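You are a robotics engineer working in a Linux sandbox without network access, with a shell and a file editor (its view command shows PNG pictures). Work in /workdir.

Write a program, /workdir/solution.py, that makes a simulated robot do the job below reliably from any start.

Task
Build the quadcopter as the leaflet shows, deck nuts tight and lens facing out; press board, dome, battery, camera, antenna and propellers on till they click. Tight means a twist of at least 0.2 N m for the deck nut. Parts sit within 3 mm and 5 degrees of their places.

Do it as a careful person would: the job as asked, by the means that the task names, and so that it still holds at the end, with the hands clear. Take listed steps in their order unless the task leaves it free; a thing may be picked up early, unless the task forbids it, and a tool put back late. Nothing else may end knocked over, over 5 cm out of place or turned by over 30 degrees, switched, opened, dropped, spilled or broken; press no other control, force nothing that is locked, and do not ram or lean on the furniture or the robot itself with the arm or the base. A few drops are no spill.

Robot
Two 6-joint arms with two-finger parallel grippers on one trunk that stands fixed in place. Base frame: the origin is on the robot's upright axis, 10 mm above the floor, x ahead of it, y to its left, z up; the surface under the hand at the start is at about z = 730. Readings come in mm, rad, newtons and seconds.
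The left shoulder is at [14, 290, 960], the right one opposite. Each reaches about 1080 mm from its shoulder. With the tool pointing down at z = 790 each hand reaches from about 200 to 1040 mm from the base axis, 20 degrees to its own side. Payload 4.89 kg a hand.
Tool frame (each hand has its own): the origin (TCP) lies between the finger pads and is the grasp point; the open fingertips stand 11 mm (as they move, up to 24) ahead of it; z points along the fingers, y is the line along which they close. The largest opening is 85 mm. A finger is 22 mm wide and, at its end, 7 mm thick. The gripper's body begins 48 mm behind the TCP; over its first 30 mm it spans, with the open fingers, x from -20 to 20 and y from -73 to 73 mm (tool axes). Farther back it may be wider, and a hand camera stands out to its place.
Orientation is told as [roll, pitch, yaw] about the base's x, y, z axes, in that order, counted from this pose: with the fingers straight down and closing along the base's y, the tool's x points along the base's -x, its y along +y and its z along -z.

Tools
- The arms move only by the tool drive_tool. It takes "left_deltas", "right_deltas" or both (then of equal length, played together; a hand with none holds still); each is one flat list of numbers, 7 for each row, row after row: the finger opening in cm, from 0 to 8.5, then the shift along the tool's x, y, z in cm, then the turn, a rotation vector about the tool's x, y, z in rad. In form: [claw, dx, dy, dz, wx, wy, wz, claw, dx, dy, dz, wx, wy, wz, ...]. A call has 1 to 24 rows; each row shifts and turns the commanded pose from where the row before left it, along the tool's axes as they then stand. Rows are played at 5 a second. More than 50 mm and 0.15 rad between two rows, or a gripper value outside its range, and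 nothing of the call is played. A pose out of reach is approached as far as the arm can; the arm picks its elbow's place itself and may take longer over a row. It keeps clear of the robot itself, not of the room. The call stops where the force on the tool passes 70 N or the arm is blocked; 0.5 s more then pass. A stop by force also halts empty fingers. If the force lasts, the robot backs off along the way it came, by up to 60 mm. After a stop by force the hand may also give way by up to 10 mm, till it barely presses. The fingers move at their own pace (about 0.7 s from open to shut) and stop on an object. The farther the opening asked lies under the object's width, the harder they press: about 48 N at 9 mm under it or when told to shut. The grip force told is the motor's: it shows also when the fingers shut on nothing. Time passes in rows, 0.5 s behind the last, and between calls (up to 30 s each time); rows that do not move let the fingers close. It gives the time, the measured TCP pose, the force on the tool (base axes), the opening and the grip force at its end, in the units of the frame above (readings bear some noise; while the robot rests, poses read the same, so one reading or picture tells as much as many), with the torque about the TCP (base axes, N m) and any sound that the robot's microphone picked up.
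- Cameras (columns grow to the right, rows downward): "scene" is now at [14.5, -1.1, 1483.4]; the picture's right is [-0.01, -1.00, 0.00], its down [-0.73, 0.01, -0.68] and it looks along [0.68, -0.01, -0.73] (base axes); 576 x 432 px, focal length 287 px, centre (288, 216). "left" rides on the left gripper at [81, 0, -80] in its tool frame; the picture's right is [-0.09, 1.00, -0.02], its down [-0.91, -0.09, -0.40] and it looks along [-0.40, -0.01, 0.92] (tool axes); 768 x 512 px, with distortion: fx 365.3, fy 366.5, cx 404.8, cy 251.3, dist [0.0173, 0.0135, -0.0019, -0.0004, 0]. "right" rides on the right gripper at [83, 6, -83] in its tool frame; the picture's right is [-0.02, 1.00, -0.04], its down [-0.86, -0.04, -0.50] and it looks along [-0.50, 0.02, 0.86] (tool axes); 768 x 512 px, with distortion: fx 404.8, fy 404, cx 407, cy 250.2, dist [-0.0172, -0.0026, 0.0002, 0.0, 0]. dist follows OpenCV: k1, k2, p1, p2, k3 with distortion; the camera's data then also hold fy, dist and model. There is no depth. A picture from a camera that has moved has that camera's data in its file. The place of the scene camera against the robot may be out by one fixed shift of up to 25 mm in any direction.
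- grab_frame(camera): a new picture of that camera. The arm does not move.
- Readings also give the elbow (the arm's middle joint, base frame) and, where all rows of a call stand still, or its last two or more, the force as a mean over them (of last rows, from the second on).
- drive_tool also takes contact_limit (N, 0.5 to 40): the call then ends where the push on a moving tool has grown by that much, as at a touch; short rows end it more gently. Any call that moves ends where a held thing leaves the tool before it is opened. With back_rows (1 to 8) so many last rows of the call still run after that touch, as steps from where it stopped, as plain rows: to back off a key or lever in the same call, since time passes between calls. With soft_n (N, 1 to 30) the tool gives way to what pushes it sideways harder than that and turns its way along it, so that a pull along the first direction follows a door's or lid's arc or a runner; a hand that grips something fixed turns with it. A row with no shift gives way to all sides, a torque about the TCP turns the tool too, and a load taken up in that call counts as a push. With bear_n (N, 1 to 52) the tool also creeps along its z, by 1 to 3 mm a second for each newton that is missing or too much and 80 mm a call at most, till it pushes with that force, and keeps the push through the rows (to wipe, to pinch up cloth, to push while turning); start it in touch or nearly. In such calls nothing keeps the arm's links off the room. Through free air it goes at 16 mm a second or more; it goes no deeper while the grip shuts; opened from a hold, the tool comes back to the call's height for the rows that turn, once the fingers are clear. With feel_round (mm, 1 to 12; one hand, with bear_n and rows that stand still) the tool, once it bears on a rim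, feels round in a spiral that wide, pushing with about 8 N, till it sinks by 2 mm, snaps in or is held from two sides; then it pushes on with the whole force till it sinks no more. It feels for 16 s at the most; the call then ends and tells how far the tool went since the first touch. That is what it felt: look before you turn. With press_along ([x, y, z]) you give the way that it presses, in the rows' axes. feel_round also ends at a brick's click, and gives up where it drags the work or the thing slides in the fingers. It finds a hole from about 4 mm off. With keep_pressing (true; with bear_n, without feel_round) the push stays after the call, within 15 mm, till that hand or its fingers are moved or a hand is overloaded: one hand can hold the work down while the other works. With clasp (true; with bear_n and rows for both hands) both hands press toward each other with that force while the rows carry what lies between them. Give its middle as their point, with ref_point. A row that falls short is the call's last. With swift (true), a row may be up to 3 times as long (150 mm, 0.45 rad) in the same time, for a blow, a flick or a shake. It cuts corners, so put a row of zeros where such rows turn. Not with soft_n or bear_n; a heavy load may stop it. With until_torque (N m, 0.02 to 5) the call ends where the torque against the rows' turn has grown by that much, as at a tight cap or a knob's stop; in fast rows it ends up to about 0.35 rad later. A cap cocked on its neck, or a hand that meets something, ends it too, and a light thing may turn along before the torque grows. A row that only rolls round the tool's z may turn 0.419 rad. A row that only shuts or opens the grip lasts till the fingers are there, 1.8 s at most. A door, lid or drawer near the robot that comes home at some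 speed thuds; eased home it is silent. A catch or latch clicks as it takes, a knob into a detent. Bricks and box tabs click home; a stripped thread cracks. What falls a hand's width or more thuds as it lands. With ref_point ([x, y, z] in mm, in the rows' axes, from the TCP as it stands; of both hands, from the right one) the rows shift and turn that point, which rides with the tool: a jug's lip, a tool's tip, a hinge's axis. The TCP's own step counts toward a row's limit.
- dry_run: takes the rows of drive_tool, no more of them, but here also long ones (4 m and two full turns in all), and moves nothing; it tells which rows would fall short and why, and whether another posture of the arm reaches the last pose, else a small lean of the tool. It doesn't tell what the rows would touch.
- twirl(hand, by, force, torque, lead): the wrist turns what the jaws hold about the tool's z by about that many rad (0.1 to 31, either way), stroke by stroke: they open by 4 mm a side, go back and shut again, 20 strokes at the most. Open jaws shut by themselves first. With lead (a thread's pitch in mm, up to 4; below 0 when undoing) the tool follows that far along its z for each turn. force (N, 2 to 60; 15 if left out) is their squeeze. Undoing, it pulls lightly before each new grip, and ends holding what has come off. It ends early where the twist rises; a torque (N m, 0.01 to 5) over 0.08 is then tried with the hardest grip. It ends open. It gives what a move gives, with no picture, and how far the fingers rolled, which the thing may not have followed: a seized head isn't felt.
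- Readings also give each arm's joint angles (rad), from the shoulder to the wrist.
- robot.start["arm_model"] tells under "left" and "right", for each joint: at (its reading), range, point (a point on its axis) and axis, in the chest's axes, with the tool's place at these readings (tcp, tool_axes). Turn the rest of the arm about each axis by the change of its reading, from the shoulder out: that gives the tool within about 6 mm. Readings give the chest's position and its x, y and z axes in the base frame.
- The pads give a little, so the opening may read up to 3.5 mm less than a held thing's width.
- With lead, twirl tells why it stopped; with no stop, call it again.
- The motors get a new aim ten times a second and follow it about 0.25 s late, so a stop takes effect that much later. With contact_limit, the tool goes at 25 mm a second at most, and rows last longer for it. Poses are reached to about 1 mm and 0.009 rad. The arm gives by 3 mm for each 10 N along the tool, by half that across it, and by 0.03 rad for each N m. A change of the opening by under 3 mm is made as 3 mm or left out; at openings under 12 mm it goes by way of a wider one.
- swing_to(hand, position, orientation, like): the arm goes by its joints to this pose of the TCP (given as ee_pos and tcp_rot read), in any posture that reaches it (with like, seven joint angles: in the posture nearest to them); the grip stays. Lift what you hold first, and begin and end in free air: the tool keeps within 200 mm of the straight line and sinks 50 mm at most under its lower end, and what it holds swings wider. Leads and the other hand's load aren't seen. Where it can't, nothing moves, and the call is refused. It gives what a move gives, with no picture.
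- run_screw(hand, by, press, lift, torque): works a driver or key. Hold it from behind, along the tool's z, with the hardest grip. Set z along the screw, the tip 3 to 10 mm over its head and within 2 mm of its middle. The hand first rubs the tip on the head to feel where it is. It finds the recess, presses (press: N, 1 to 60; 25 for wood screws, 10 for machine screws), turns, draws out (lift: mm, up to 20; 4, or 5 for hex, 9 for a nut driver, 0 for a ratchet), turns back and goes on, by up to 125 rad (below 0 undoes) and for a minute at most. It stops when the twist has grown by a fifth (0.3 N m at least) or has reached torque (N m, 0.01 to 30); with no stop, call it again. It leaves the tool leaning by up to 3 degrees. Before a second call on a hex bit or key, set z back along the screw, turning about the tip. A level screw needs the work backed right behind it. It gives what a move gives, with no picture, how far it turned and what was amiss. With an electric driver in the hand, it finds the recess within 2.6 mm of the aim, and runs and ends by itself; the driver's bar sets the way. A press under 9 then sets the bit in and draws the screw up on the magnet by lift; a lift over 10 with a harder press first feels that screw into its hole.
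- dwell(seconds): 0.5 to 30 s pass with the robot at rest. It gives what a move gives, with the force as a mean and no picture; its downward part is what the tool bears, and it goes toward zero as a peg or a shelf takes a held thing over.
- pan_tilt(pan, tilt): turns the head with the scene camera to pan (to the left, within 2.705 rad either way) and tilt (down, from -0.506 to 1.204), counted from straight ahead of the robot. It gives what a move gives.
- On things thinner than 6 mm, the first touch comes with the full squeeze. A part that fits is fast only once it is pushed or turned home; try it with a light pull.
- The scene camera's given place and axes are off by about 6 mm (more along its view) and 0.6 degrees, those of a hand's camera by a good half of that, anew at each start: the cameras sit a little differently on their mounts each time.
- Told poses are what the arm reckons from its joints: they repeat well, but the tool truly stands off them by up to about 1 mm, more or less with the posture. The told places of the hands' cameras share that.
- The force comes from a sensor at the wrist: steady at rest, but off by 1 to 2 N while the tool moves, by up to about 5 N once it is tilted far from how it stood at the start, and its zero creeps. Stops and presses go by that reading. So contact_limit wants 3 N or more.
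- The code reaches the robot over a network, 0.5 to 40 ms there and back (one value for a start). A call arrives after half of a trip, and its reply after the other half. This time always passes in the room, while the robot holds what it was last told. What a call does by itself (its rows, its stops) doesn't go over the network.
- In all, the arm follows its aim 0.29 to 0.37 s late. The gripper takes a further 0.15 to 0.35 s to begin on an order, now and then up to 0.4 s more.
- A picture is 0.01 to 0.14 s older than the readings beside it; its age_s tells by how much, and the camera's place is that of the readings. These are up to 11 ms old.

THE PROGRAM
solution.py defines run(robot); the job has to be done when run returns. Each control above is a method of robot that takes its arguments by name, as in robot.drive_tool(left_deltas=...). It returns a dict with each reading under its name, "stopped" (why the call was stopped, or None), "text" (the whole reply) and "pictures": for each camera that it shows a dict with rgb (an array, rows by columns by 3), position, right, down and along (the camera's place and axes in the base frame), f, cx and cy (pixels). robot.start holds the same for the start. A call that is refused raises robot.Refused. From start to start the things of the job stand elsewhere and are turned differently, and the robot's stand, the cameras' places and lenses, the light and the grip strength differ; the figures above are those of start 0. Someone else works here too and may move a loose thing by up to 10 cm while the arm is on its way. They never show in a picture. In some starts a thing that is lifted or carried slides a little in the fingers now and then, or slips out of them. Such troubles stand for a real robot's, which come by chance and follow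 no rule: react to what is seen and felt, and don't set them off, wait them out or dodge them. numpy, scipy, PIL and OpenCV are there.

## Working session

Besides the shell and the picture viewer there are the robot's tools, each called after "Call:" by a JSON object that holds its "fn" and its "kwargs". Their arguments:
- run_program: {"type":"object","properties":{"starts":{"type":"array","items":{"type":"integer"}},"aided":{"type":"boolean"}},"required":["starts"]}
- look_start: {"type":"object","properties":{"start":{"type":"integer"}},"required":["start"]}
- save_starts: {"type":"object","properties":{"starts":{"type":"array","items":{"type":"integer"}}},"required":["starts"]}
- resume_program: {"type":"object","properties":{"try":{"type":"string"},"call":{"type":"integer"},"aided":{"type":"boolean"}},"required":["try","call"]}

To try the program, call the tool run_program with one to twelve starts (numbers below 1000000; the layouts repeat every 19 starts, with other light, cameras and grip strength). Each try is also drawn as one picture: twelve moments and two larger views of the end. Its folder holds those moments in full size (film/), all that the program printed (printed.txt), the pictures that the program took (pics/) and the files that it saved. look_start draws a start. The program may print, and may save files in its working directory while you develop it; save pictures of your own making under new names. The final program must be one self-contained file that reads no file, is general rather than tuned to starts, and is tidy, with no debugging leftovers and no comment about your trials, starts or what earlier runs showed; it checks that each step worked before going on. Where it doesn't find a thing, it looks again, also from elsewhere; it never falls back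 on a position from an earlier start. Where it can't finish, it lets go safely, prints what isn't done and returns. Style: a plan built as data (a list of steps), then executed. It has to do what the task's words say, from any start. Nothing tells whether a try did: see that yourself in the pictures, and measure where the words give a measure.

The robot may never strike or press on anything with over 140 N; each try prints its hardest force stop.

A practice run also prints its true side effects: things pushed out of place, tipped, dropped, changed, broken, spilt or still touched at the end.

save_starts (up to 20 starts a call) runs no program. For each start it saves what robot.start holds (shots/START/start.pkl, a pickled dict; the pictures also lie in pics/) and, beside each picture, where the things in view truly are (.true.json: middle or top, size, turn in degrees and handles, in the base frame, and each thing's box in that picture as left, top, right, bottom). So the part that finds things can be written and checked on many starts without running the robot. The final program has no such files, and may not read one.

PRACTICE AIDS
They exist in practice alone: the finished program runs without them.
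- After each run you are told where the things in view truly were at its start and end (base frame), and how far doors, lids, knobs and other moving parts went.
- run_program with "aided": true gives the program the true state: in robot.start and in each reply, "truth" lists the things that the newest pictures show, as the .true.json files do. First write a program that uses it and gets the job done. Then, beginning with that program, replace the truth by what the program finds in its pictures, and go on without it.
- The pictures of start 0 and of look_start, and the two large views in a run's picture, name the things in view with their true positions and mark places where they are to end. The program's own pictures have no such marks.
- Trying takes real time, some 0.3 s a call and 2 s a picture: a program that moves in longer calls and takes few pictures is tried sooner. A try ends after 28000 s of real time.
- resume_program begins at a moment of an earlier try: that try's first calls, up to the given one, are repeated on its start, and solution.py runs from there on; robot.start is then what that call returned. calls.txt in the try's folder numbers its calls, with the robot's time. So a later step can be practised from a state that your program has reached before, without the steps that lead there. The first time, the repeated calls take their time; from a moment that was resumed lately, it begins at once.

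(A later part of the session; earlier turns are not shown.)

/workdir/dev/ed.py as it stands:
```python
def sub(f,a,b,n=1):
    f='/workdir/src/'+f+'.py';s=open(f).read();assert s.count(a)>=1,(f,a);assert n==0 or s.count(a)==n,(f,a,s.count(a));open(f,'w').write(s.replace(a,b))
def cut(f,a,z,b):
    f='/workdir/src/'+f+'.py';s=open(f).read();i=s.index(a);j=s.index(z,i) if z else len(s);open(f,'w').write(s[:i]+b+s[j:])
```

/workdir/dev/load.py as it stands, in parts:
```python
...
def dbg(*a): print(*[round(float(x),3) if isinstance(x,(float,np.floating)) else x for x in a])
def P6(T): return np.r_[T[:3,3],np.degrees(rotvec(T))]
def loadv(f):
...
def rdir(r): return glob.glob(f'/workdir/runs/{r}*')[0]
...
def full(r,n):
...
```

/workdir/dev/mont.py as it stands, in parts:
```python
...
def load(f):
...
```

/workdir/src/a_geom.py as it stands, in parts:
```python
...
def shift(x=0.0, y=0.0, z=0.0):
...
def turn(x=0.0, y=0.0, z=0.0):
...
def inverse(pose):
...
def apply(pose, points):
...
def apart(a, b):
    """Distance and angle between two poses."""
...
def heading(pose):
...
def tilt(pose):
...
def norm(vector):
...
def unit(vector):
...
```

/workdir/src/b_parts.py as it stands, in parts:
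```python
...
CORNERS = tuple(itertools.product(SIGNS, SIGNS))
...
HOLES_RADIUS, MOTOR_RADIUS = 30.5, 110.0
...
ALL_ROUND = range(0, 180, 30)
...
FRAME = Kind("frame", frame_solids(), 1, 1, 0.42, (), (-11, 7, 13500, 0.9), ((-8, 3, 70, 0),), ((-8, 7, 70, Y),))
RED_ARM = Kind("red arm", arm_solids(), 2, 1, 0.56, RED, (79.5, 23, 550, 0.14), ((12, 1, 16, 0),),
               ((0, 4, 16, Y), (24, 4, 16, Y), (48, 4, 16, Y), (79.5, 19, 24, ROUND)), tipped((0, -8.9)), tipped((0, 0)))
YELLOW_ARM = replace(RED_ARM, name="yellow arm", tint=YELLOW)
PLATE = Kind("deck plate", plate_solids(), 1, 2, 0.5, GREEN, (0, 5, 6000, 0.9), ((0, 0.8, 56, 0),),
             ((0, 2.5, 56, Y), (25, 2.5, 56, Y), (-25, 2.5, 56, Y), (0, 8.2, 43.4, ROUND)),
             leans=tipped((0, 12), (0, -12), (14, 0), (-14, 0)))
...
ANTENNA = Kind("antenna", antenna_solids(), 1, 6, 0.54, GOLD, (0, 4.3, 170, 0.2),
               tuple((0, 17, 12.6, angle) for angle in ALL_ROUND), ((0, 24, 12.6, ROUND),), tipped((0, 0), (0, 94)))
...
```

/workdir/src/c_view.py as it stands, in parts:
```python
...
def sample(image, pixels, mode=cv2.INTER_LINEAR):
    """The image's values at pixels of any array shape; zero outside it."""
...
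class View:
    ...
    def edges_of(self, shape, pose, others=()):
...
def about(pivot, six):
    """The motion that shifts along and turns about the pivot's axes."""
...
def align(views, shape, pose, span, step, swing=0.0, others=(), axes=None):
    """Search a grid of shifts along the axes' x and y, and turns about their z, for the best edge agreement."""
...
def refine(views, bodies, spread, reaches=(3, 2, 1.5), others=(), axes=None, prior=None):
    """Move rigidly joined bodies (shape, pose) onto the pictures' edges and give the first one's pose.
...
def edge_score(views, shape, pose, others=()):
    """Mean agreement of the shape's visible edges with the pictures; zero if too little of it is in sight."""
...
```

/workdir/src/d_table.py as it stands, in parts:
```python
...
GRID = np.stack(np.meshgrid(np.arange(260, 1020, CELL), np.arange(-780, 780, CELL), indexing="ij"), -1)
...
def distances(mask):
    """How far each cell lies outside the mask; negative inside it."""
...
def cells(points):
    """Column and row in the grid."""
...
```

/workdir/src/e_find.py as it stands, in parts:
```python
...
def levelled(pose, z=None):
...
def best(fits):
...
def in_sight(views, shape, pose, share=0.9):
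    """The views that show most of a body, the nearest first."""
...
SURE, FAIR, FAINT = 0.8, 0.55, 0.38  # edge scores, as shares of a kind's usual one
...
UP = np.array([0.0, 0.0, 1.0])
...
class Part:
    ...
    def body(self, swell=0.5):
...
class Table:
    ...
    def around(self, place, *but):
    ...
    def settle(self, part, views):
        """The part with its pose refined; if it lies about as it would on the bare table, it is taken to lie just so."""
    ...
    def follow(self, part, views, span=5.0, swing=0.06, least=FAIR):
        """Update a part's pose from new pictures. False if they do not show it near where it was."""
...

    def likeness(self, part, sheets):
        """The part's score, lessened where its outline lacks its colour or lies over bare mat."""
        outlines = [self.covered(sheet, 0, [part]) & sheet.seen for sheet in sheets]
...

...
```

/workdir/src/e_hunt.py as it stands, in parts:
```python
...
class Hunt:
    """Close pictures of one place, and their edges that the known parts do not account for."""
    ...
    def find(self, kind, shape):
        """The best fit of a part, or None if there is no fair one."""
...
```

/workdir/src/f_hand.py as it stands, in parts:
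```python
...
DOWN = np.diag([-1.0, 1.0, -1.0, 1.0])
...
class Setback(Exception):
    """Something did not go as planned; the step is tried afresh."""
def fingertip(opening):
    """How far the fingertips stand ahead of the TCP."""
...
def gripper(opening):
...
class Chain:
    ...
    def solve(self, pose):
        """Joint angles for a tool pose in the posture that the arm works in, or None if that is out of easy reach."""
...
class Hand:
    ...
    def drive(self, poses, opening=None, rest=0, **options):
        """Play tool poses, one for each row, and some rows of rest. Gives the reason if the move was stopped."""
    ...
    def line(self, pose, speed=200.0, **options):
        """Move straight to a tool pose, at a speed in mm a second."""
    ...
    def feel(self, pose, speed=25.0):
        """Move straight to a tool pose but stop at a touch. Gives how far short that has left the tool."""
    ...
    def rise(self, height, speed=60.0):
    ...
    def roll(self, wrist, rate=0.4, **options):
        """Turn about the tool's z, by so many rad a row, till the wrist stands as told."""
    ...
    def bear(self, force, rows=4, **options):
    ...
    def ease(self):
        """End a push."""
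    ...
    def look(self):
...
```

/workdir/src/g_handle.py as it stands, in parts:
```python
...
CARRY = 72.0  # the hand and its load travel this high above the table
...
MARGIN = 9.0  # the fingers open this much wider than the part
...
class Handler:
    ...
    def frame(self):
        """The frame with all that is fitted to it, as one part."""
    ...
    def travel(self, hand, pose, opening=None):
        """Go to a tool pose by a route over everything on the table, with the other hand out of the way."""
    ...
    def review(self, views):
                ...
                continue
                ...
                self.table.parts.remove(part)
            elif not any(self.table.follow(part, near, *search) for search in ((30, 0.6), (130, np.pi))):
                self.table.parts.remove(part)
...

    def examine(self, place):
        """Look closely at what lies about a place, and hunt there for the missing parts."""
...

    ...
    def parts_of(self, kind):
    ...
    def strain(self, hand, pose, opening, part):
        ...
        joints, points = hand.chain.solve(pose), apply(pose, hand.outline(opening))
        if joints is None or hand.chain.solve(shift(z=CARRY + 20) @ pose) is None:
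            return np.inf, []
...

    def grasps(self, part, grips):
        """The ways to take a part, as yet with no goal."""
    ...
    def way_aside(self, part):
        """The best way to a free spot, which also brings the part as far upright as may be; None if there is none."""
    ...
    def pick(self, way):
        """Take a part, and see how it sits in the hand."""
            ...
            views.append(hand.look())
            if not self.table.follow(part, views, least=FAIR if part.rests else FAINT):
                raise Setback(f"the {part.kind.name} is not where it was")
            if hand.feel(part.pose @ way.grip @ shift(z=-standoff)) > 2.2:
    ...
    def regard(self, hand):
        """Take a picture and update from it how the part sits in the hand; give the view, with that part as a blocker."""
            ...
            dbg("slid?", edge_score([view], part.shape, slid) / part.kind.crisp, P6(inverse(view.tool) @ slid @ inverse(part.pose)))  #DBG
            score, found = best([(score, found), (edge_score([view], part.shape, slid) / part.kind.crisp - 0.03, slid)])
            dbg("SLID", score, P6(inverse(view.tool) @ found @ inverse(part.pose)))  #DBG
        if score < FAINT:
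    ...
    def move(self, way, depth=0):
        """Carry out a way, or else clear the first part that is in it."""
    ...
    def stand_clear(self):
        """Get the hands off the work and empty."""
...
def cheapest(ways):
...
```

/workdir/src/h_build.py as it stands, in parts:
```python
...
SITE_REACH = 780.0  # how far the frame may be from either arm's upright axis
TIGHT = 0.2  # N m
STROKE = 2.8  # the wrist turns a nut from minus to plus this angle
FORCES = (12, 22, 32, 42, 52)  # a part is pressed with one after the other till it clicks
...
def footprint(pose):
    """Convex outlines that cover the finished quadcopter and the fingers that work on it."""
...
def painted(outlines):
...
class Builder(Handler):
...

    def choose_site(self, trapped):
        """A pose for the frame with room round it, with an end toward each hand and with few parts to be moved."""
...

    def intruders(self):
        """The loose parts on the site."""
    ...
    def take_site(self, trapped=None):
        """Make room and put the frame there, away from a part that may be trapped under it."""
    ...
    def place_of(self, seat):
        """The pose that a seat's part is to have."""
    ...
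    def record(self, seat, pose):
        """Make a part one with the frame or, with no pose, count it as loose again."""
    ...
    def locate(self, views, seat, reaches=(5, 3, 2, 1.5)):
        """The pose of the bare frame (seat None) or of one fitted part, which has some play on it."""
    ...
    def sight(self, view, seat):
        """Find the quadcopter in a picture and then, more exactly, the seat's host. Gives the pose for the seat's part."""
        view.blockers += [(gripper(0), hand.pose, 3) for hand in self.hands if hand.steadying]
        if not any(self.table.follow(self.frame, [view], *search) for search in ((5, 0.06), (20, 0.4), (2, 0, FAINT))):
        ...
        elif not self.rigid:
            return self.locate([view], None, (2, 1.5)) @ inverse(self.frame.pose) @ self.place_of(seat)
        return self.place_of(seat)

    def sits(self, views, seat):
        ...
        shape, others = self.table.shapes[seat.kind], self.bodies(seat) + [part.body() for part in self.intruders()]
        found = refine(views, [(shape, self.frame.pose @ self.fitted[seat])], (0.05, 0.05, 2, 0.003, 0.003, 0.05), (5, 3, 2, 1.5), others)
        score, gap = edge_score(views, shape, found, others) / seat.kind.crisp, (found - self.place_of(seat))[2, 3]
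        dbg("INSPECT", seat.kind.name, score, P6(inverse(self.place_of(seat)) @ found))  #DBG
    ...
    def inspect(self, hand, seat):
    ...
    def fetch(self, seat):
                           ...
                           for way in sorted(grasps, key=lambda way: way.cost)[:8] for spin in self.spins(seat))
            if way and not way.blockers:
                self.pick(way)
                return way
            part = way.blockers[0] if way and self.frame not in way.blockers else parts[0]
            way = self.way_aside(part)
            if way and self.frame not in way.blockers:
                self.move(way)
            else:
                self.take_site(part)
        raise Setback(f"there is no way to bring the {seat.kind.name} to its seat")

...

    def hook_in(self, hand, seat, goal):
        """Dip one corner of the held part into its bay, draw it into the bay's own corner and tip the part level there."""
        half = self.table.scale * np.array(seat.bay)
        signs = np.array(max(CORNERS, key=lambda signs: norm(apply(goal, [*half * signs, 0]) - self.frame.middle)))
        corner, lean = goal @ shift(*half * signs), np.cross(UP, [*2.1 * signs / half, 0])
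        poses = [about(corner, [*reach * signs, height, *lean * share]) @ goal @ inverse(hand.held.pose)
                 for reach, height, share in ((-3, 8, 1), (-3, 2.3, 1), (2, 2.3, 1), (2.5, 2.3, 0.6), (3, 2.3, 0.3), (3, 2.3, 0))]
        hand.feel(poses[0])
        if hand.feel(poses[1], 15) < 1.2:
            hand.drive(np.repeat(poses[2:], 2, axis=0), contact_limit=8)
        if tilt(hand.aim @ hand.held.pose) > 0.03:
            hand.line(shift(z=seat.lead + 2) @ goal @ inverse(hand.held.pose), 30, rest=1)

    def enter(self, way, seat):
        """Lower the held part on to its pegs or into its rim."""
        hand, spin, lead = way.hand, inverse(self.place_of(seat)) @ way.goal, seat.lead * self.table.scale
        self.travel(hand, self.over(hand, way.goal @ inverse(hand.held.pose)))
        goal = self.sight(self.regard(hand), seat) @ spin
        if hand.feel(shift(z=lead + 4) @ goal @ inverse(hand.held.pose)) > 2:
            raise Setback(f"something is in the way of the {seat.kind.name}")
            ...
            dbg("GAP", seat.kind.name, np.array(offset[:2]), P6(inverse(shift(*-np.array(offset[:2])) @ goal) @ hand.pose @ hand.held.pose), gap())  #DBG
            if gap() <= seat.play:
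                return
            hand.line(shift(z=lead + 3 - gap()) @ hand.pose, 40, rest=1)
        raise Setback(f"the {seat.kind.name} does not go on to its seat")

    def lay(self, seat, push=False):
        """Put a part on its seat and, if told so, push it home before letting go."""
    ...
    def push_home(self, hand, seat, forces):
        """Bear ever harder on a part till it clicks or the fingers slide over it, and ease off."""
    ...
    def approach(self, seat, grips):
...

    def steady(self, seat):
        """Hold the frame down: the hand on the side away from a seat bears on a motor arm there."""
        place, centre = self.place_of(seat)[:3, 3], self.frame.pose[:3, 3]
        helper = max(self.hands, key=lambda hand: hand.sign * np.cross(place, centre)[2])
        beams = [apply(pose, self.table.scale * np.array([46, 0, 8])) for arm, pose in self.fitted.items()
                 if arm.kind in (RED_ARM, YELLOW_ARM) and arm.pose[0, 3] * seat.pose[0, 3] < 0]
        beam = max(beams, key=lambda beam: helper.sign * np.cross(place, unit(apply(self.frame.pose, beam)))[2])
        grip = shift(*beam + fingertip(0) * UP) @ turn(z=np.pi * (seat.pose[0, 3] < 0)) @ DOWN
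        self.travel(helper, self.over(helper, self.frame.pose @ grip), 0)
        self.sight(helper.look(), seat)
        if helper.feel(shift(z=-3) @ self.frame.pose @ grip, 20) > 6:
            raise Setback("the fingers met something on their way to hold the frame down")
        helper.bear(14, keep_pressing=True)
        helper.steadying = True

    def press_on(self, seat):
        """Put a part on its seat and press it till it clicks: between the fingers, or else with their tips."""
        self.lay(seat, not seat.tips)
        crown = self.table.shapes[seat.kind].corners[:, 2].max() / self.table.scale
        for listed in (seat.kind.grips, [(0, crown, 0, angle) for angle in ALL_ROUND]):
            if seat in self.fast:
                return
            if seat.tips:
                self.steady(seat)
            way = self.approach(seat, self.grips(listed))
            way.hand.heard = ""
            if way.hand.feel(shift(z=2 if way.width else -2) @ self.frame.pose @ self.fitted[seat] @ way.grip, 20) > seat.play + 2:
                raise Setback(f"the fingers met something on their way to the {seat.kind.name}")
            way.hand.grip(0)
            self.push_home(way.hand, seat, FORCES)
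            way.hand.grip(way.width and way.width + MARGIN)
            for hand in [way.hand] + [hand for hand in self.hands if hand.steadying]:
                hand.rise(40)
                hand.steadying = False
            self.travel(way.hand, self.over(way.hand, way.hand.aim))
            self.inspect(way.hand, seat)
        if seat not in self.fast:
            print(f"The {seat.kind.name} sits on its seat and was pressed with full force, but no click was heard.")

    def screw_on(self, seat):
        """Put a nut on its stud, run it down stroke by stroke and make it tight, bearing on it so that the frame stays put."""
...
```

View /workdir/v/m1.png

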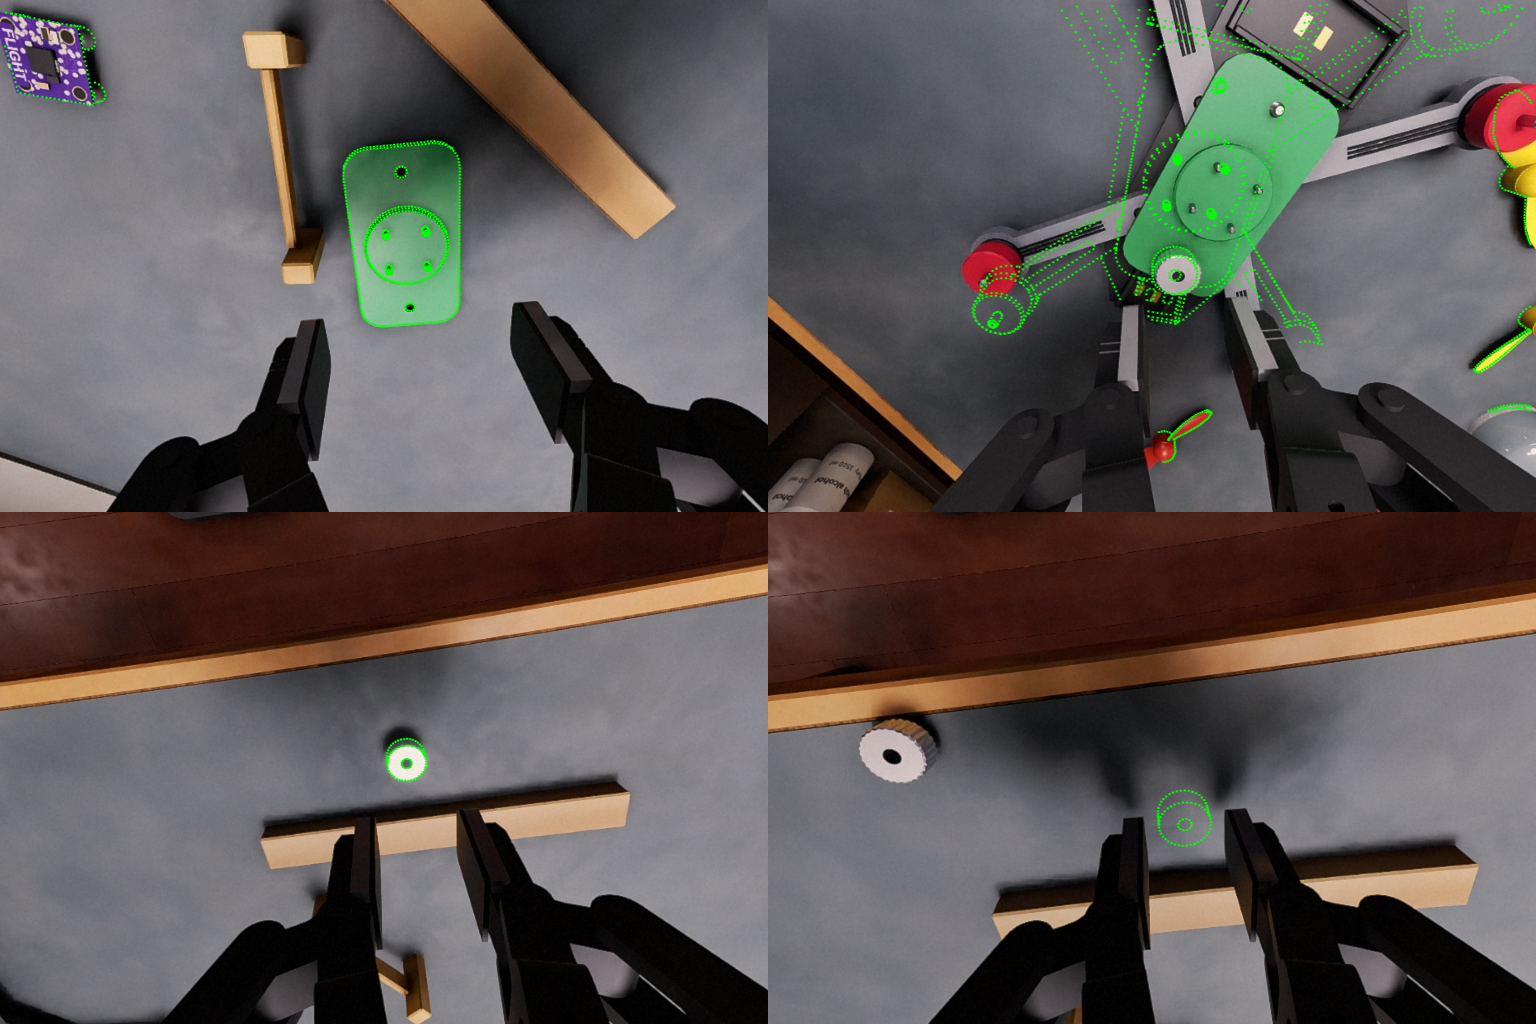

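```bash
cd /workdir && grep -H "fingers rolled" runs/*/log.txt runs/*/printed.txt | cut -c1-330 | head -24; grep -n "twirl" -B8 -A8 bak_src_1/*.py | cut -c1-190 | head -70
```

```text
runs/016_start0/log.txt:[221] . r 429.2 [664.8 -92.4 788. ] F [ 0. -0.6 0.3] Tz 0.0 w 29.3 0.1 {'fingers rolled': 17.802, 'strokes': 7}
runs/016_start0/log.txt:[221] TWIRL None idth: 29.3 right_grasp_force: 0.1 right_joint angles: [0.3, 0.705, 0.0, 1.571, 2.278, 1.569, 2.721] right_elbow: [321.0, -331.9, 1284.0] chest position: [-0.0, 0.0, 960.0] chest axes: [[1.0, 0.0, 0.0], [0.0, 1.0, 0.0], [0.0, 0.0, 1.0]] head pan, tilt: [-0.01, 0.824] fingers rolled: 17.802
runs/016_start0/log.txt:[222] . r 490.6 [665.3 -92.2 787.9] F [-0.3 -0.3 0. ] Tz 0.02 w 29.3 0.0 {'fingers rolled': 15.708, 'strokes': 6}
runs/016_start0/log.txt:[222] TWIRL None th: 29.3 right_grasp_force: 0.0 right_joint angles: [0.305, 0.709, 0.0, 1.564, 2.271, 1.583, 2.728] right_elbow: [322.0, -330.1, 1283.1] chest position: [-0.0, 0.0, 960.0] chest axes: [[1.0, 0.0, 0.0], [0.0, 1.0, 0.0], [0.0, 0.0, 1.0]] head pan, tilt: [-0.01, 0.824] fingers rolled: 15.708
runs/016_start0/log.txt:[223] . r 552.1 [665. -91.4 791.5] F [-0.4 -0.3 0.3] Tz 0.02 w 29.3 0.1 {'fingers rolled': 12.392, 'strokes': 6}
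runs/016_start0/log.txt:[223] TWIRL None th: 29.3 right_grasp_force: 0.1 right_joint angles: [0.302, 0.703, 0.0, 1.557, 2.255, 1.573, 2.552] right_elbow: [320.0, -331.0, 1284.1] chest position: [-0.0, 0.0, 960.0] chest axes: [[1.0, 0.0, 0.0], [0.0, 1.0, 0.0], [0.0, 0.0, 1.0]] head pan, tilt: [-0.01, 0.824] fingers rolled: 12.392
runs/016_start0/log.txt:[224] . r 615.5 [666. -90.5 791.8] F [-0.1 -0.2 -0.2] Tz 0.02 w 29.3 0.1 {'fingers rolled': 9.599, 'strokes': 6}
runs/016_start0/log.txt:[224] TWIRL None dth: 29.3 right_grasp_force: 0.1 right_joint angles: [0.302, 0.707, 0.0, 1.546, 2.239, 1.571, 2.735] right_elbow: [321.9, -331.2, 1282.9] chest position: [-0.0, 0.0, 960.0] chest axes: [[1.0, 0.0, 0.0], [0.0, 1.0, 0.0], [0.0, 0.0, 1.0]] head pan, tilt: [-0.01, 0.824] fingers rolled: 9.599
runs/016_start24/log.txt:[316] . l 637.0 [624.6 87.3 788.3] F [-0.1 -0.1 -0.2] Tz 0.0 w 27.2 0.0 {'fingers rolled': 20.595, 'strokes': 7}
runs/016_start24/log.txt:[316] TWIRL None : 85.1 right_grasp_force: 0.0 right_joint angles: [-0.934, -0.524, 0.0, 2.264, 1.738, 1.571, -0.93] right_elbow: [-61.1, -245.0, 1327.9] chest position: [0.1, -0.2, 960.0] chest axes: [[1.0, 0.0, 0.0], [0.0, 1.0, 0.0], [0.0, 0.0, 1.0]] head pan, tilt: [0.124, 0.935] fingers rolled: 20.59
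runs/016_start24/log.txt:[317] . l 700.6 [626.1 87. 789.8] F [-0.2 -0.1 -0.4] Tz 0.01 w 26.0 0.0 {'fingers rolled': 15.708, 'strokes': 6}
runs/016_start24/log.txt:[317] TWIRL None : 85.1 right_grasp_force: 0.1 right_joint angles: [-0.934, -0.524, 0.0, 2.264, 1.738, 1.571, -0.93] right_elbow: [-61.1, -245.0, 1327.9] chest position: [0.1, -0.2, 960.0] chest axes: [[1.0, 0.0, 0.0], [0.0, 1.0, 0.0], [0.0, 0.0, 1.0]] head pan, tilt: [0.124, 0.935] fingers rolled: 15.70
runs/016_start24/log.txt:[318] . l 772.4 [627.3 86.2 792. ] F [-0.3 -0.5 -0.6] Tz 0.01 w 26.3 0.0 {'fingers rolled': 10.594, 'strokes': 7}
runs/016_start24/log.txt:[318] TWIRL None : 85.1 right_grasp_force: 0.2 right_joint angles: [-0.934, -0.524, 0.0, 2.264, 1.738, 1.571, -0.93] right_elbow: [-61.1, -245.0, 1327.9] chest position: [0.1, -0.2, 960.0] chest axes: [[1.0, 0.0, 0.0], [0.0, 1.0, 0.0], [0.0, 0.0, 1.0]] head pan, tilt: [0.124, 0.935] fingers rolled: 10.59
runs/016_start24/log.txt:[319] . l 841.4 [628.5 87.3 793.4] F [ 0.1 -0.1 -0.8] Tz 0.02 w 26.0 0.2 {'fingers rolled': 14.661, 'strokes': 7}
runs/016_start24/log.txt:[319] TWIRL None : 85.1 right_grasp_force: 0.1 right_joint angles: [-0.934, -0.524, 0.0, 2.264, 1.738, 1.571, -0.93] right_elbow: [-61.1, -245.0, 1327.9] chest position: [0.1, -0.2, 960.0] chest axes: [[1.0, 0.0, 0.0], [0.0, 1.0, 0.0], [0.0, 0.0, 1.0]] head pan, tilt: [0.124, 0.935] fingers rolled: 14.66
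runs/009_start0/printed.txt:[223]     . r 406.6 [ 796.9 -101.   791. ] F [-0.1 -0.3  0. ] Tz 0.01 w 28.4 0.1  {'fingers rolled': 17.802, 'strokes': 7}
bak_src_1/h_build.py-225-            dbg("NOSNAP")  #DBG
bak_src_1/h_build.py-226-        self.fast.add(seat)
bak_src_1/h_build.py-227-
bak_src_1/h_build.py-228-    def screw(self, seat):
bak_src_1/h_build.py-229-        """Run a nut down its stud."""
bak_src_1/h_build.py-230-        hand = self.enter(seat)
bak_src_1/h_build.py-231-        hand.drive([], rest=4, bear_n=4)
bak_src_1/h_build.py-232-        for _ in range(4):
bak_src_1/h_build.py:233:            hand.take(hand.robot.twirl(hand=hand.side, by=31, force=20, torque=0.3, lead=0.8))
bak_src_1/h_build.py-234-            dbg("TWIRL", hand.reply["stopped"], hand.reply["text"][-300:])  #DBG
bak_src_1/h_build.py-235-            hand.resync()
bak_src_1/h_build.py-236-            if hand.reply["stopped"]:
bak_src_1/h_build.py-237-                break
bak_src_1/h_build.py-238-        part = self.let_go(hand)
bak_src_1/h_build.py-239-        self.inspect(hand.look(), seat, part.pose)
```

```bash
cd /workdir && grep -H "SLID" runs/026*/log.txt | cut -c1-120; cat > /tmp/e.py <<'E'
exec(open('/workdir/dev/ed.py').read())
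cut('h_build','    def choose_site(','    def intruders(','''    def site_costs(self, poses, trapped):
        """For poses of the frame: how far each lacks room, is awkward for the hands or needs things moved."""
        table, origin, centres = self.table, shift(600), poses[:, :2, 3]
        points = GRID[::4, ::4][painted(footprint(origin))[::4, ::4]] - origin[:2, 3]
        spots = cells(points @ poses[:, :2, :2].transpose(0, 2, 1) + centres[:, None]).astype(np.float32)
        cost = np.maximum(0, 6 - sample(table.clutter, spots).min(1)) + np.maximum(0, sample(distances(table.mat), spots).max(1) - 5)
        cost += 0.2 * np.maximum(0, 170 - sample(table.wall, cells(centres))) + 0.004 * norm(centres - [620, 0])
        cost += sum(np.maximum(0, norm(centres - hand.chain.points[0, :2]) - SITE_REACH) for hand in self.hands)
        cost += 20 * np.maximum(0, np.abs((poses[:, :2, 0] * unit(centres)).sum(1)) - 0.55)
        moves = [apart(levelled(self.frame.pose, table.z), pose) for pose in poses]
        cost += [(0.7 + len(self.fitted)) * (distance > 0.1) + 0.004 * distance + 0.3 * angle for distance, angle in moves]
        for part in table.parts:
            if part.kind is not FRAME:
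                gap = sample(distances(painted([apply(part.pose, part.shape.corners)])), spots).min(1)
                cost += 100 * (gap < 15) if part is trapped else gap < 6
        return cost

    def choose_site(self, trapped):
        """A pose for the frame with room round it, with an end toward each hand and with few parts to be moved."""
        now = levelled(self.frame.pose, self.table.z)
        places = np.array([shift(x, y, self.table.z) for x in range(430, 800, 10) for y in range(-290, 300, 10)])
        batches = [now[None]] + [places @ turn(z=heading(now) + angle) for angle in np.radians(np.arange(-90, 91, 15))]
        cost = np.concatenate([self.site_costs(poses, trapped) for poses in batches])
        dbg("site", cost.min(), cost[0], P6(np.vstack(batches)[cost.argmin()]), "frame", P6(self.frame.pose))  #DBG
        return np.vstack(batches)[cost.argmin()]

''')
sub('h_build','''            return self.locate([view], None, (2, 1.5)) @ inverse(self.frame.pose) @ self.place_of(seat)
''','''            self.frame.pose = self.locate([view], None, (2, 1.5))
''')
sub('h_build','''        found = refine(views, [(shape, self.frame.pose @ self.fitted[seat])], (0.05, 0.05, 2, 0.003, 0.003, 0.05), (5, 3, 2, 1.5), others)
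''','''        found = self.frame.pose @ self.fitted[seat]
        if len(views) > 1:
            found = align(views, shape, found, 2, 0.7, 0.06, others)
        found = refine(views, [(shape, found)], (0.1, 0.1, 2, 0.003, 0.003, 0.05), (5, 3, 2, 1.5), others)
''')
sub('h_build','''(gripper(0), hand.pose, 3)''','''(gripper(round(hand.width)), hand.pose, 3)''')
# fetch: prefer another grip where the usual one is cramped
sub('h_build','''            if way and not way.blockers:
                self.pick(way)
                return way
            part = way.blockers[0] if way and self.frame not in way.blockers else parts[0]
''','''            if way and not way.blockers:
                cramp = min(grasp.cost for grasp in grasps)
                detour = cramp > 2.5 and self.way_aside(way.part)
                if detour and detour.cost < cramp - 1:
                    self.move(detour)
                    continue
                self.pick(way)
                return way
            part = way.blockers[0] if way and self.frame not in way.blockers else parts[0]
''')
cut('h_build','    def hook_in(','    def enter(','''    def hook_in(self, hand, seat, goal):
        """Dip one corner of the held part into its bay, draw it into the bay's own corner and tip the part level there."""
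        half, goal = self.table.scale * np.array(seat.bay), inverse(self.frame.pose) @ goal
        signs = np.array(max(CORNERS, key=lambda signs: norm(apply(goal, [*half * signs, 0]))))
        corner, lean = goal @ shift(*half * signs), np.cross(UP, [*2.1 * signs / half, 0])

        def tool(reach, height, share):
            return self.frame.pose @ about(corner, [*reach * signs, height, *lean * share]) @ goal @ inverse(hand.held.pose)

        hand.feel(tool(-2.5, 8, 1))
        if hand.feel(tool(-2.5, 2.3, 1), 15) < 1.2:
            hand.feel(tool(1.5, 2.3, 1), 8)
            self.sight(self.regard(hand), seat)
            dbg("HOOKED", P6(inverse(self.frame.pose @ corner) @ hand.pose @ hand.held.pose @ shift(*half * signs))[:3] * [*signs, 1])  #DBG
            hand.drive([tool(1.2, 2.3, share) for share in np.linspace(1, 0, 7)], rest=1, contact_limit=8)
        if tilt(hand.aim @ hand.held.pose) > 0.03:
            hand.line(tool(0, seat.lead + 2, 0), 30, rest=1)

''')
sub('h_build','''            if gap() <= seat.play:
                return
            hand.line(shift(z=lead + 3 - gap())''','''            if gap() <= seat.play:
                goal = self.sight(self.regard(hand), seat) @ spin
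                dbg("ENTERED", P6(inverse(goal) @ hand.pose @ hand.held.pose))  #DBG
                if "snap" in hand.heard or gap() <= seat.play + 1 and norm((hand.pose @ hand.held.pose - goal)[:2, 3]) < 2:
                    return
            hand.line(shift(z=lead + 3 - gap())''')
cut('h_build','    def steady(',None,'''    def steady(self, seat):
        """Keep the frame from tipping or turning: the hand on the side away from a seat grips a motor there and bears on it."""
        scale, place, centre = self.table.scale, self.place_of(seat)[:3, 3], self.frame.pose[:3, 3]
        helper = max(self.hands, key=lambda hand: hand.sign * np.cross(place, centre)[2])
        grip = shift(scale * (MOTOR_RADIUS - HOLES_RADIUS), 0, 15 * scale) @ turn(y=0.45) @ turn(z=np.pi) @ DOWN @ shift(z=-fingertip(24 * scale))
        grips = [(pose @ grip, 24 * scale) for arm, pose in self.fitted.items() if arm.kind in (RED_ARM, YELLOW_ARM) and pose[0, 3] * seat.pose[0, 3] < 0]
        ways = [replace(way, cost=way.cost - helper.sign * np.cross(unit(place), (self.frame.pose @ way.grip)[:3, 3])[2] / 100)
                for way in self.grasps(self.frame, grips) if way.hand is helper]
        dbg("steady", helper.side, [way.cost for way in ways])  #DBG
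        if not (way := cheapest(ways)):
            self.take_site()
            raise Setback("no motor was within reach to hold the frame by")
        self.travel(helper, self.frame.pose @ way.grip @ shift(z=-45), way.width + MARGIN)
        self.sight(helper.look(), seat)
        if helper.feel(self.frame.pose @ way.grip) > 3:
            raise Setback("the fingers met something on their way to hold the frame")
        helper.grip(0)
        if abs(helper.width + 1.3 - way.width) > 2.8:
            raise Setback("the motor is not well between the fingers")
        helper.bear(14 if seat.tips else 5, keep_pressing=True)
        helper.steadying = True

    def press_on(self, seat):
        """Put a part on its seat and press it till it clicks: between the fingers, or else with their tips."""
        fresh = seat not in self.fitted and not seat.tips
        self.lay(seat, fresh)
        crown = self.table.shapes[seat.kind].corners[:, 2].max() / self.table.scale
        for listed in (seat.kind.grips, [(0, crown, 0, angle) for angle in ALL_ROUND])[fresh:]:
            if seat in self.fast:
                return
            if seat.tips:
                self.steady(seat)
            way = self.approach(seat, self.grips(listed))
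            way.hand.heard = ""
            if way.hand.feel(shift(z=2 if way.width else -2) @ self.frame.pose @ self.fitted[seat] @ way.grip, 20) > seat.play + 2:
                raise Setback(f"the fingers met something on their way to the {seat.kind.name}")
            way.hand.grip(0)
            self.push_home(way.hand, seat, FORCES)
            self.stand_clear()
            self.inspect(way.hand, seat)
        if seat not in self.fast:
            print(f"The {seat.kind.name} sits on its seat and was pressed with full force, but no click was heard.")

    def screw_on(self, seat):
        """Put a nut on its stud, run it down stroke by stroke, the last ones slowly, and make it tight."""
        quick = 5 * (seat not in self.fitted)
        self.lay(seat)
        if seat in self.fast:
            return
        self.steady(seat)
        way = self.approach(seat, self.grips([(0, 7.5, 20, angle) for angle in ALL_ROUND]))
        hand, seated, twist = way.hand, False, 0.0
        for stroke in range(14):
            hand.roll(-STROKE)
            hand.feel(shift(*(self.sight(hand.look(), seat) @ way.grip)[:3, 3]) @ turn(z=heading(hand.aim @ DOWN)) @ DOWN)
            zero, level = hand.twist, hand.pose[2, 3]
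            hand.grip(0)
            if abs(hand.width + 1 - way.width) > 2.5:
                raise Setback("the deck nut is not between the fingers")
            zero = (zero + hand.twist) / 2
            hand.bear(8, 3)
            seated = seated or hand.roll(STROKE, 0.4 if stroke < quick else 0.12, bear_n=8, until_torque=0.12)
            while seated and hand.wrist < STROKE - 0.1 and twist < 1.6 * TIGHT and hand.pose[2, 3] > level - 3:
                hand.roll(hand.wrist + 0.06, rest=1, bear_n=8)
                twist = max(twist, hand.twist - zero)
            dbg("STROKE", hand.pose[2, 3] - level, hand.wrist, twist)  #DBG
            hand.ease()
            hand.grip(way.width + MARGIN)
            if twist > 1.35 * TIGHT:
                break
            hand.rise(6)
        else:
            raise Setback("the deck nut does not get tight")
        self.record(seat, self.place_of(seat))
        self.fast |= set(self.fitted)
        self.stand_clear()
        self.inspect(hand, seat)
''')
# reach of the standoff pose
sub('g_handle','''if joints is None or hand.chain.solve(shift(z=CARRY + 20) @ pose) is None:''','''if joints is None or any(hand.chain.solve(near) is None for near in (shift(z=CARRY + 20) @ pose, pose @ shift(z=-CARRY))):''')
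sub('g_handle','''            if not self.table.follow(part, views, least=FAIR if part.rests else FAINT):
''','''            if not self.table.follow(part, views, least=FAIR if part.rests else FAINT) or not self.table.shows(views[-1], part):
''')
sub('e_find','''    def likeness(self''','''    def shows(self, view, part):
        """False if a part is in full sight and yet the picture has no trace of it."""
        others = [other.body() for other in self.around(part.middle, part)]
        return len(view.edges_of(part.shape, part.pose, others)) < 40 or edge_score([view], part.shape, part.pose, others) > 0.1

    def likeness(self''')
cut('g_handle','''            elif not any(self.table.follow(part, near, *search)''','    def examine(','''            else:
                self.refind(part, near)

    def refind(self, frame, views):
        """Find the frame after it has moved. With its arms on, it looks much the same after each quarter turn."""
        self.table.parts.remove(frame)
        fit = Part(FRAME, frame.shape, frame.pose, score=0.0)
        for span, swing in ((30, 0.6), (130, np.pi)):
            pose = align(views, frame.shape, frame.pose, span, 1.5 + span / 50, swing) if fit.score < 1 else fit.pose
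            poses = [align(views, frame.shape, pose @ turn(z=k * np.pi / 2), 5, 1, 0.06) for k in range(4)]
            fit = max(fit, *(self.table.settle(replace(frame, pose=pose), views) for pose in poses), key=lambda part: part.score)
        dbg("REFIND", fit.score, P6(inverse(frame.pose) @ fit.pose))  #DBG
        if fit.score < FAIR and (found := Hunt(self.table, views, frame.middle).find(FRAME, frame.shape)):
            fit = self.table.settle(found, views)
        self.table.parts.append(fit if fit.score > FAIR else frame)

''')
E
python /tmp/e.py && cat > dev/s4.py <<'E'
exec(open('/workdir/dev/load.py').read())
import resource
b=full('026_start40',47)
t=time.time();site=b.choose_site(None);print(time.time()-t,resource.getrusage(0).ru_maxrss/1e3)
b=full('026_start46',181);p=b.parts_of(PLATE)[0]
t=time.time();w=b.way_aside(p);print(time.time()-t,w.cost,w.width,P6(w.grip@DOWN),w.blockers)
b=full('026_start46',788);p=b.parts_of(ANTENNA)[0]
t=time.time();w=b.way_aside(p);print(time.time()-t,w.cost,w.width,P6(w.grip@DOWN),w.blockers)
b=full('026_start43',327);V=[loadv(f) for f in sorted(glob.glob(rdir('026_start43')+'/v03[34]*'))][:5];print([v.n for v in V])
t=time.time();b.refind(b.frame,in_sight(V,b.frame.shape,b.frame.pose,.6)[:3]);print(time.time()-t,P6(b.frame.pose),resource.getrusage(0).ru_maxrss/1e3)
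class Stop(Exception):pass
def tr(h,p,o=None): print(h.side,P6(p@DOWN),h.chain.solve(p));raise Stop
for r,n in (('026_start41',234),('026_start43',204),('026_start46',420),('016_start0',203)):
    b=full(r,n);b.travel=tr
    for s in b.S[5:7]:
        try: b.steady(s)
        except Stop: pass
E
python dev/s4.py
```

```text
runs/026_start41/log.txt:[494] SLID 0.963 [-0.09 -0.78 -0. 0. 0. -0. ]
runs/026_start41/log.txt:[648] SLID 1.02 [-0.27 -1.12 -0. 0. 0. -0. ]
runs/026_start43/log.txt:[149] SLID 1.1 [-1.22 0.08 0.48 0. 3.51 -0.06]
runs/026_start43/log.txt:[405] SLID 0.31 [ 1.64 0.08 -2.04 0.03 2.15 0.08]
runs/026_start46/log.txt:[635] SLID 1.19 [-0.64 0.04 -0. 0. 0. 0. ]
runs/026_start46/log.txt:[775] SLID 0.71 [-5.25 -0.09 4.84 0.01 -2.74 -0. ]
runs/026_start46/log.txt:[778] SLID 1.33 [ 4.01 -0.27 -4.98 -0. 2.94 0. ]
site 1.698 10.692 [ 630.   -110.    730.49    0.      0.    104.24] frame [ 609.49 -104.94  730.49   -0.     -0.   -165.76]
6.02119255065918 169.668
1.1768569946289062 1.0258264857517798 41.56735504775489 [ -0.     0.    27.23  -0.    -0.   -79.65] []
0.6387755870819092 1.9866706043052562 12.06794178805787 [-20.35   0.    27.98 -84.5    0.   158.93] []
[333, 335, 337, 339, 341]
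REFIND 0.846 [ 41.07  36.49  -0.     0.    -0.   -98.96]
12.032267808914185 [592.4   64.08 734.08   0.    -0.    26.2 ] 349.868
steady left [np.float64(-0.8908898537061347), np.float64(-0.5063027485094551)]
left [ 759.    133.37  821.55  -25.23  -16.88 -110.24] [ 0.07  0.82  1.27  1.94  1.14 -1.92]
steady right [np.float64(-0.6054652544022712)]
right [ 658.17 -112.74  821.55   15.28  -22.67   66.78] [ 0.13  0.58  1.87  2.68  1.18 -1.01]
steady right [np.float64(-0.5687900044207834)]
right [624.19 -80.56 822.8   17.87 -21.48  78.09] [ 0.18  0.56  1.87  2.6   1.15 -1.17]
steady left [np.float64(-0.35758903622481947), np.float64(-0.8711471977792618)]
left [671.98 179.88 822.8  -22.54 -18.79 -98.48] [ 0.    0.6   1.7   2.22  1.13 -1.77]
steady left [np.float64(7.022842761289521), np.float64(-0.8580661116686761)]
left [586.29 131.6  831.94 -17.01 -21.9  -74.31] [ 0.1   0.44  2.05  2.66  1.15 -1.18]
steady right [np.float64(-0.5632023791686567), np.float64(0.6733939821556569)]
right [ 654.39 -129.94  831.94   23.55  -18.11  102.89] [ 0.09  0.59  1.68  2.19  1.13 -1.76]
steady left [np.float64(-0.4248290990233535), np.float64(0.6599047056228763)]
left [577.62  47.88 820.27 -15.19 -22.7  -66.39] [ 0.28  0.52  2.    2.81  1.22 -0.85]
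steady right [np.float64(-0.6257324350984166)]
right [ 683.44 -206.04  820.27   25.33  -16.81  110.68] [-0.03  0.64  1.59  2.04  1.16 -2.04]
```

```bash
cd /workdir && dev/lg 026_start46 775 778 120 | grep -iE "regard|slid"; cat > /tmp/e.py <<'E'
exec(open('/workdir/dev/ed.py').read())
sub('g_handle','if fit.score < 1 else fit.pose','if fit.score < SURE else fit.pose')
sub('g_handle','''            score, found = best([(score, found), (edge_score([view], part.shape, slid) / part.kind.crisp - 0.03, slid)])
''','''            doubt = 0.03 + 0.02 * apart(found, slid)[0]
            score, found = best([(score, found), (edge_score([view], part.shape, slid) / part.kind.crisp - doubt, slid)])
''')
cut('h_build','''        grip = shift(scale * (MOTOR''','''        dbg("steady"''','''        motors = [pose @ shift(scale * (MOTOR_RADIUS - HOLES_RADIUS), 0, 15 * scale) for arm, pose in self.fitted.items()
                  if arm.kind in (RED_ARM, YELLOW_ARM) and pose[0, 3] * seat.pose[0, 3] < 0]
        grips = [(motor @ turn(y=lean) @ turn(z=np.pi) @ DOWN @ shift(z=-fingertip(24 * scale)), 24 * scale) for motor in motors for lean in (0.45, 0.33)]
        ways = [replace(way, cost=way.cost - helper.sign * np.cross(unit(place), apply(self.frame.pose @ way.grip, -200 * UP))[2] / 200)
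                for way in self.grasps(self.frame, grips) if way.hand is helper]
''')
E
python /tmp/e.py; python dev/build.py setbacks=8 calls=1800; cat > dev/sm <<'E'
#!/bin/bash
# summary of runs
for d in /workdir/runs/$1*; do echo "== $d $(tail -1 $d/log.txt)"; grep -E "${2:-SETBACK|CRASH|SLID|REFIND}" $d/log.txt | cut -c1-${3:-120}; done
E
chmod +x dev/sm
```

```text
[775] regard 0.65 [-0.43 0.66 0. 0. 0. 0. ]
[775] slid? 0.74 [-5.25 -0.09 4.84 0.01 -2.74 -0. ]
[775] SLID 0.71 [-5.25 -0.09 4.84 0.01 -2.74 -0. ]
[778] regard 0.34 [-0.1 0.01 -0. -0. 0. -0. ]
[778] slid? 1.36 [ 4.01 -0.27 -4.98 -0. 2.94 0. ]
[778] SLID 1.33 [ 4.01 -0.27 -4.98 -0. 2.94 0. ]
2231 lines
```

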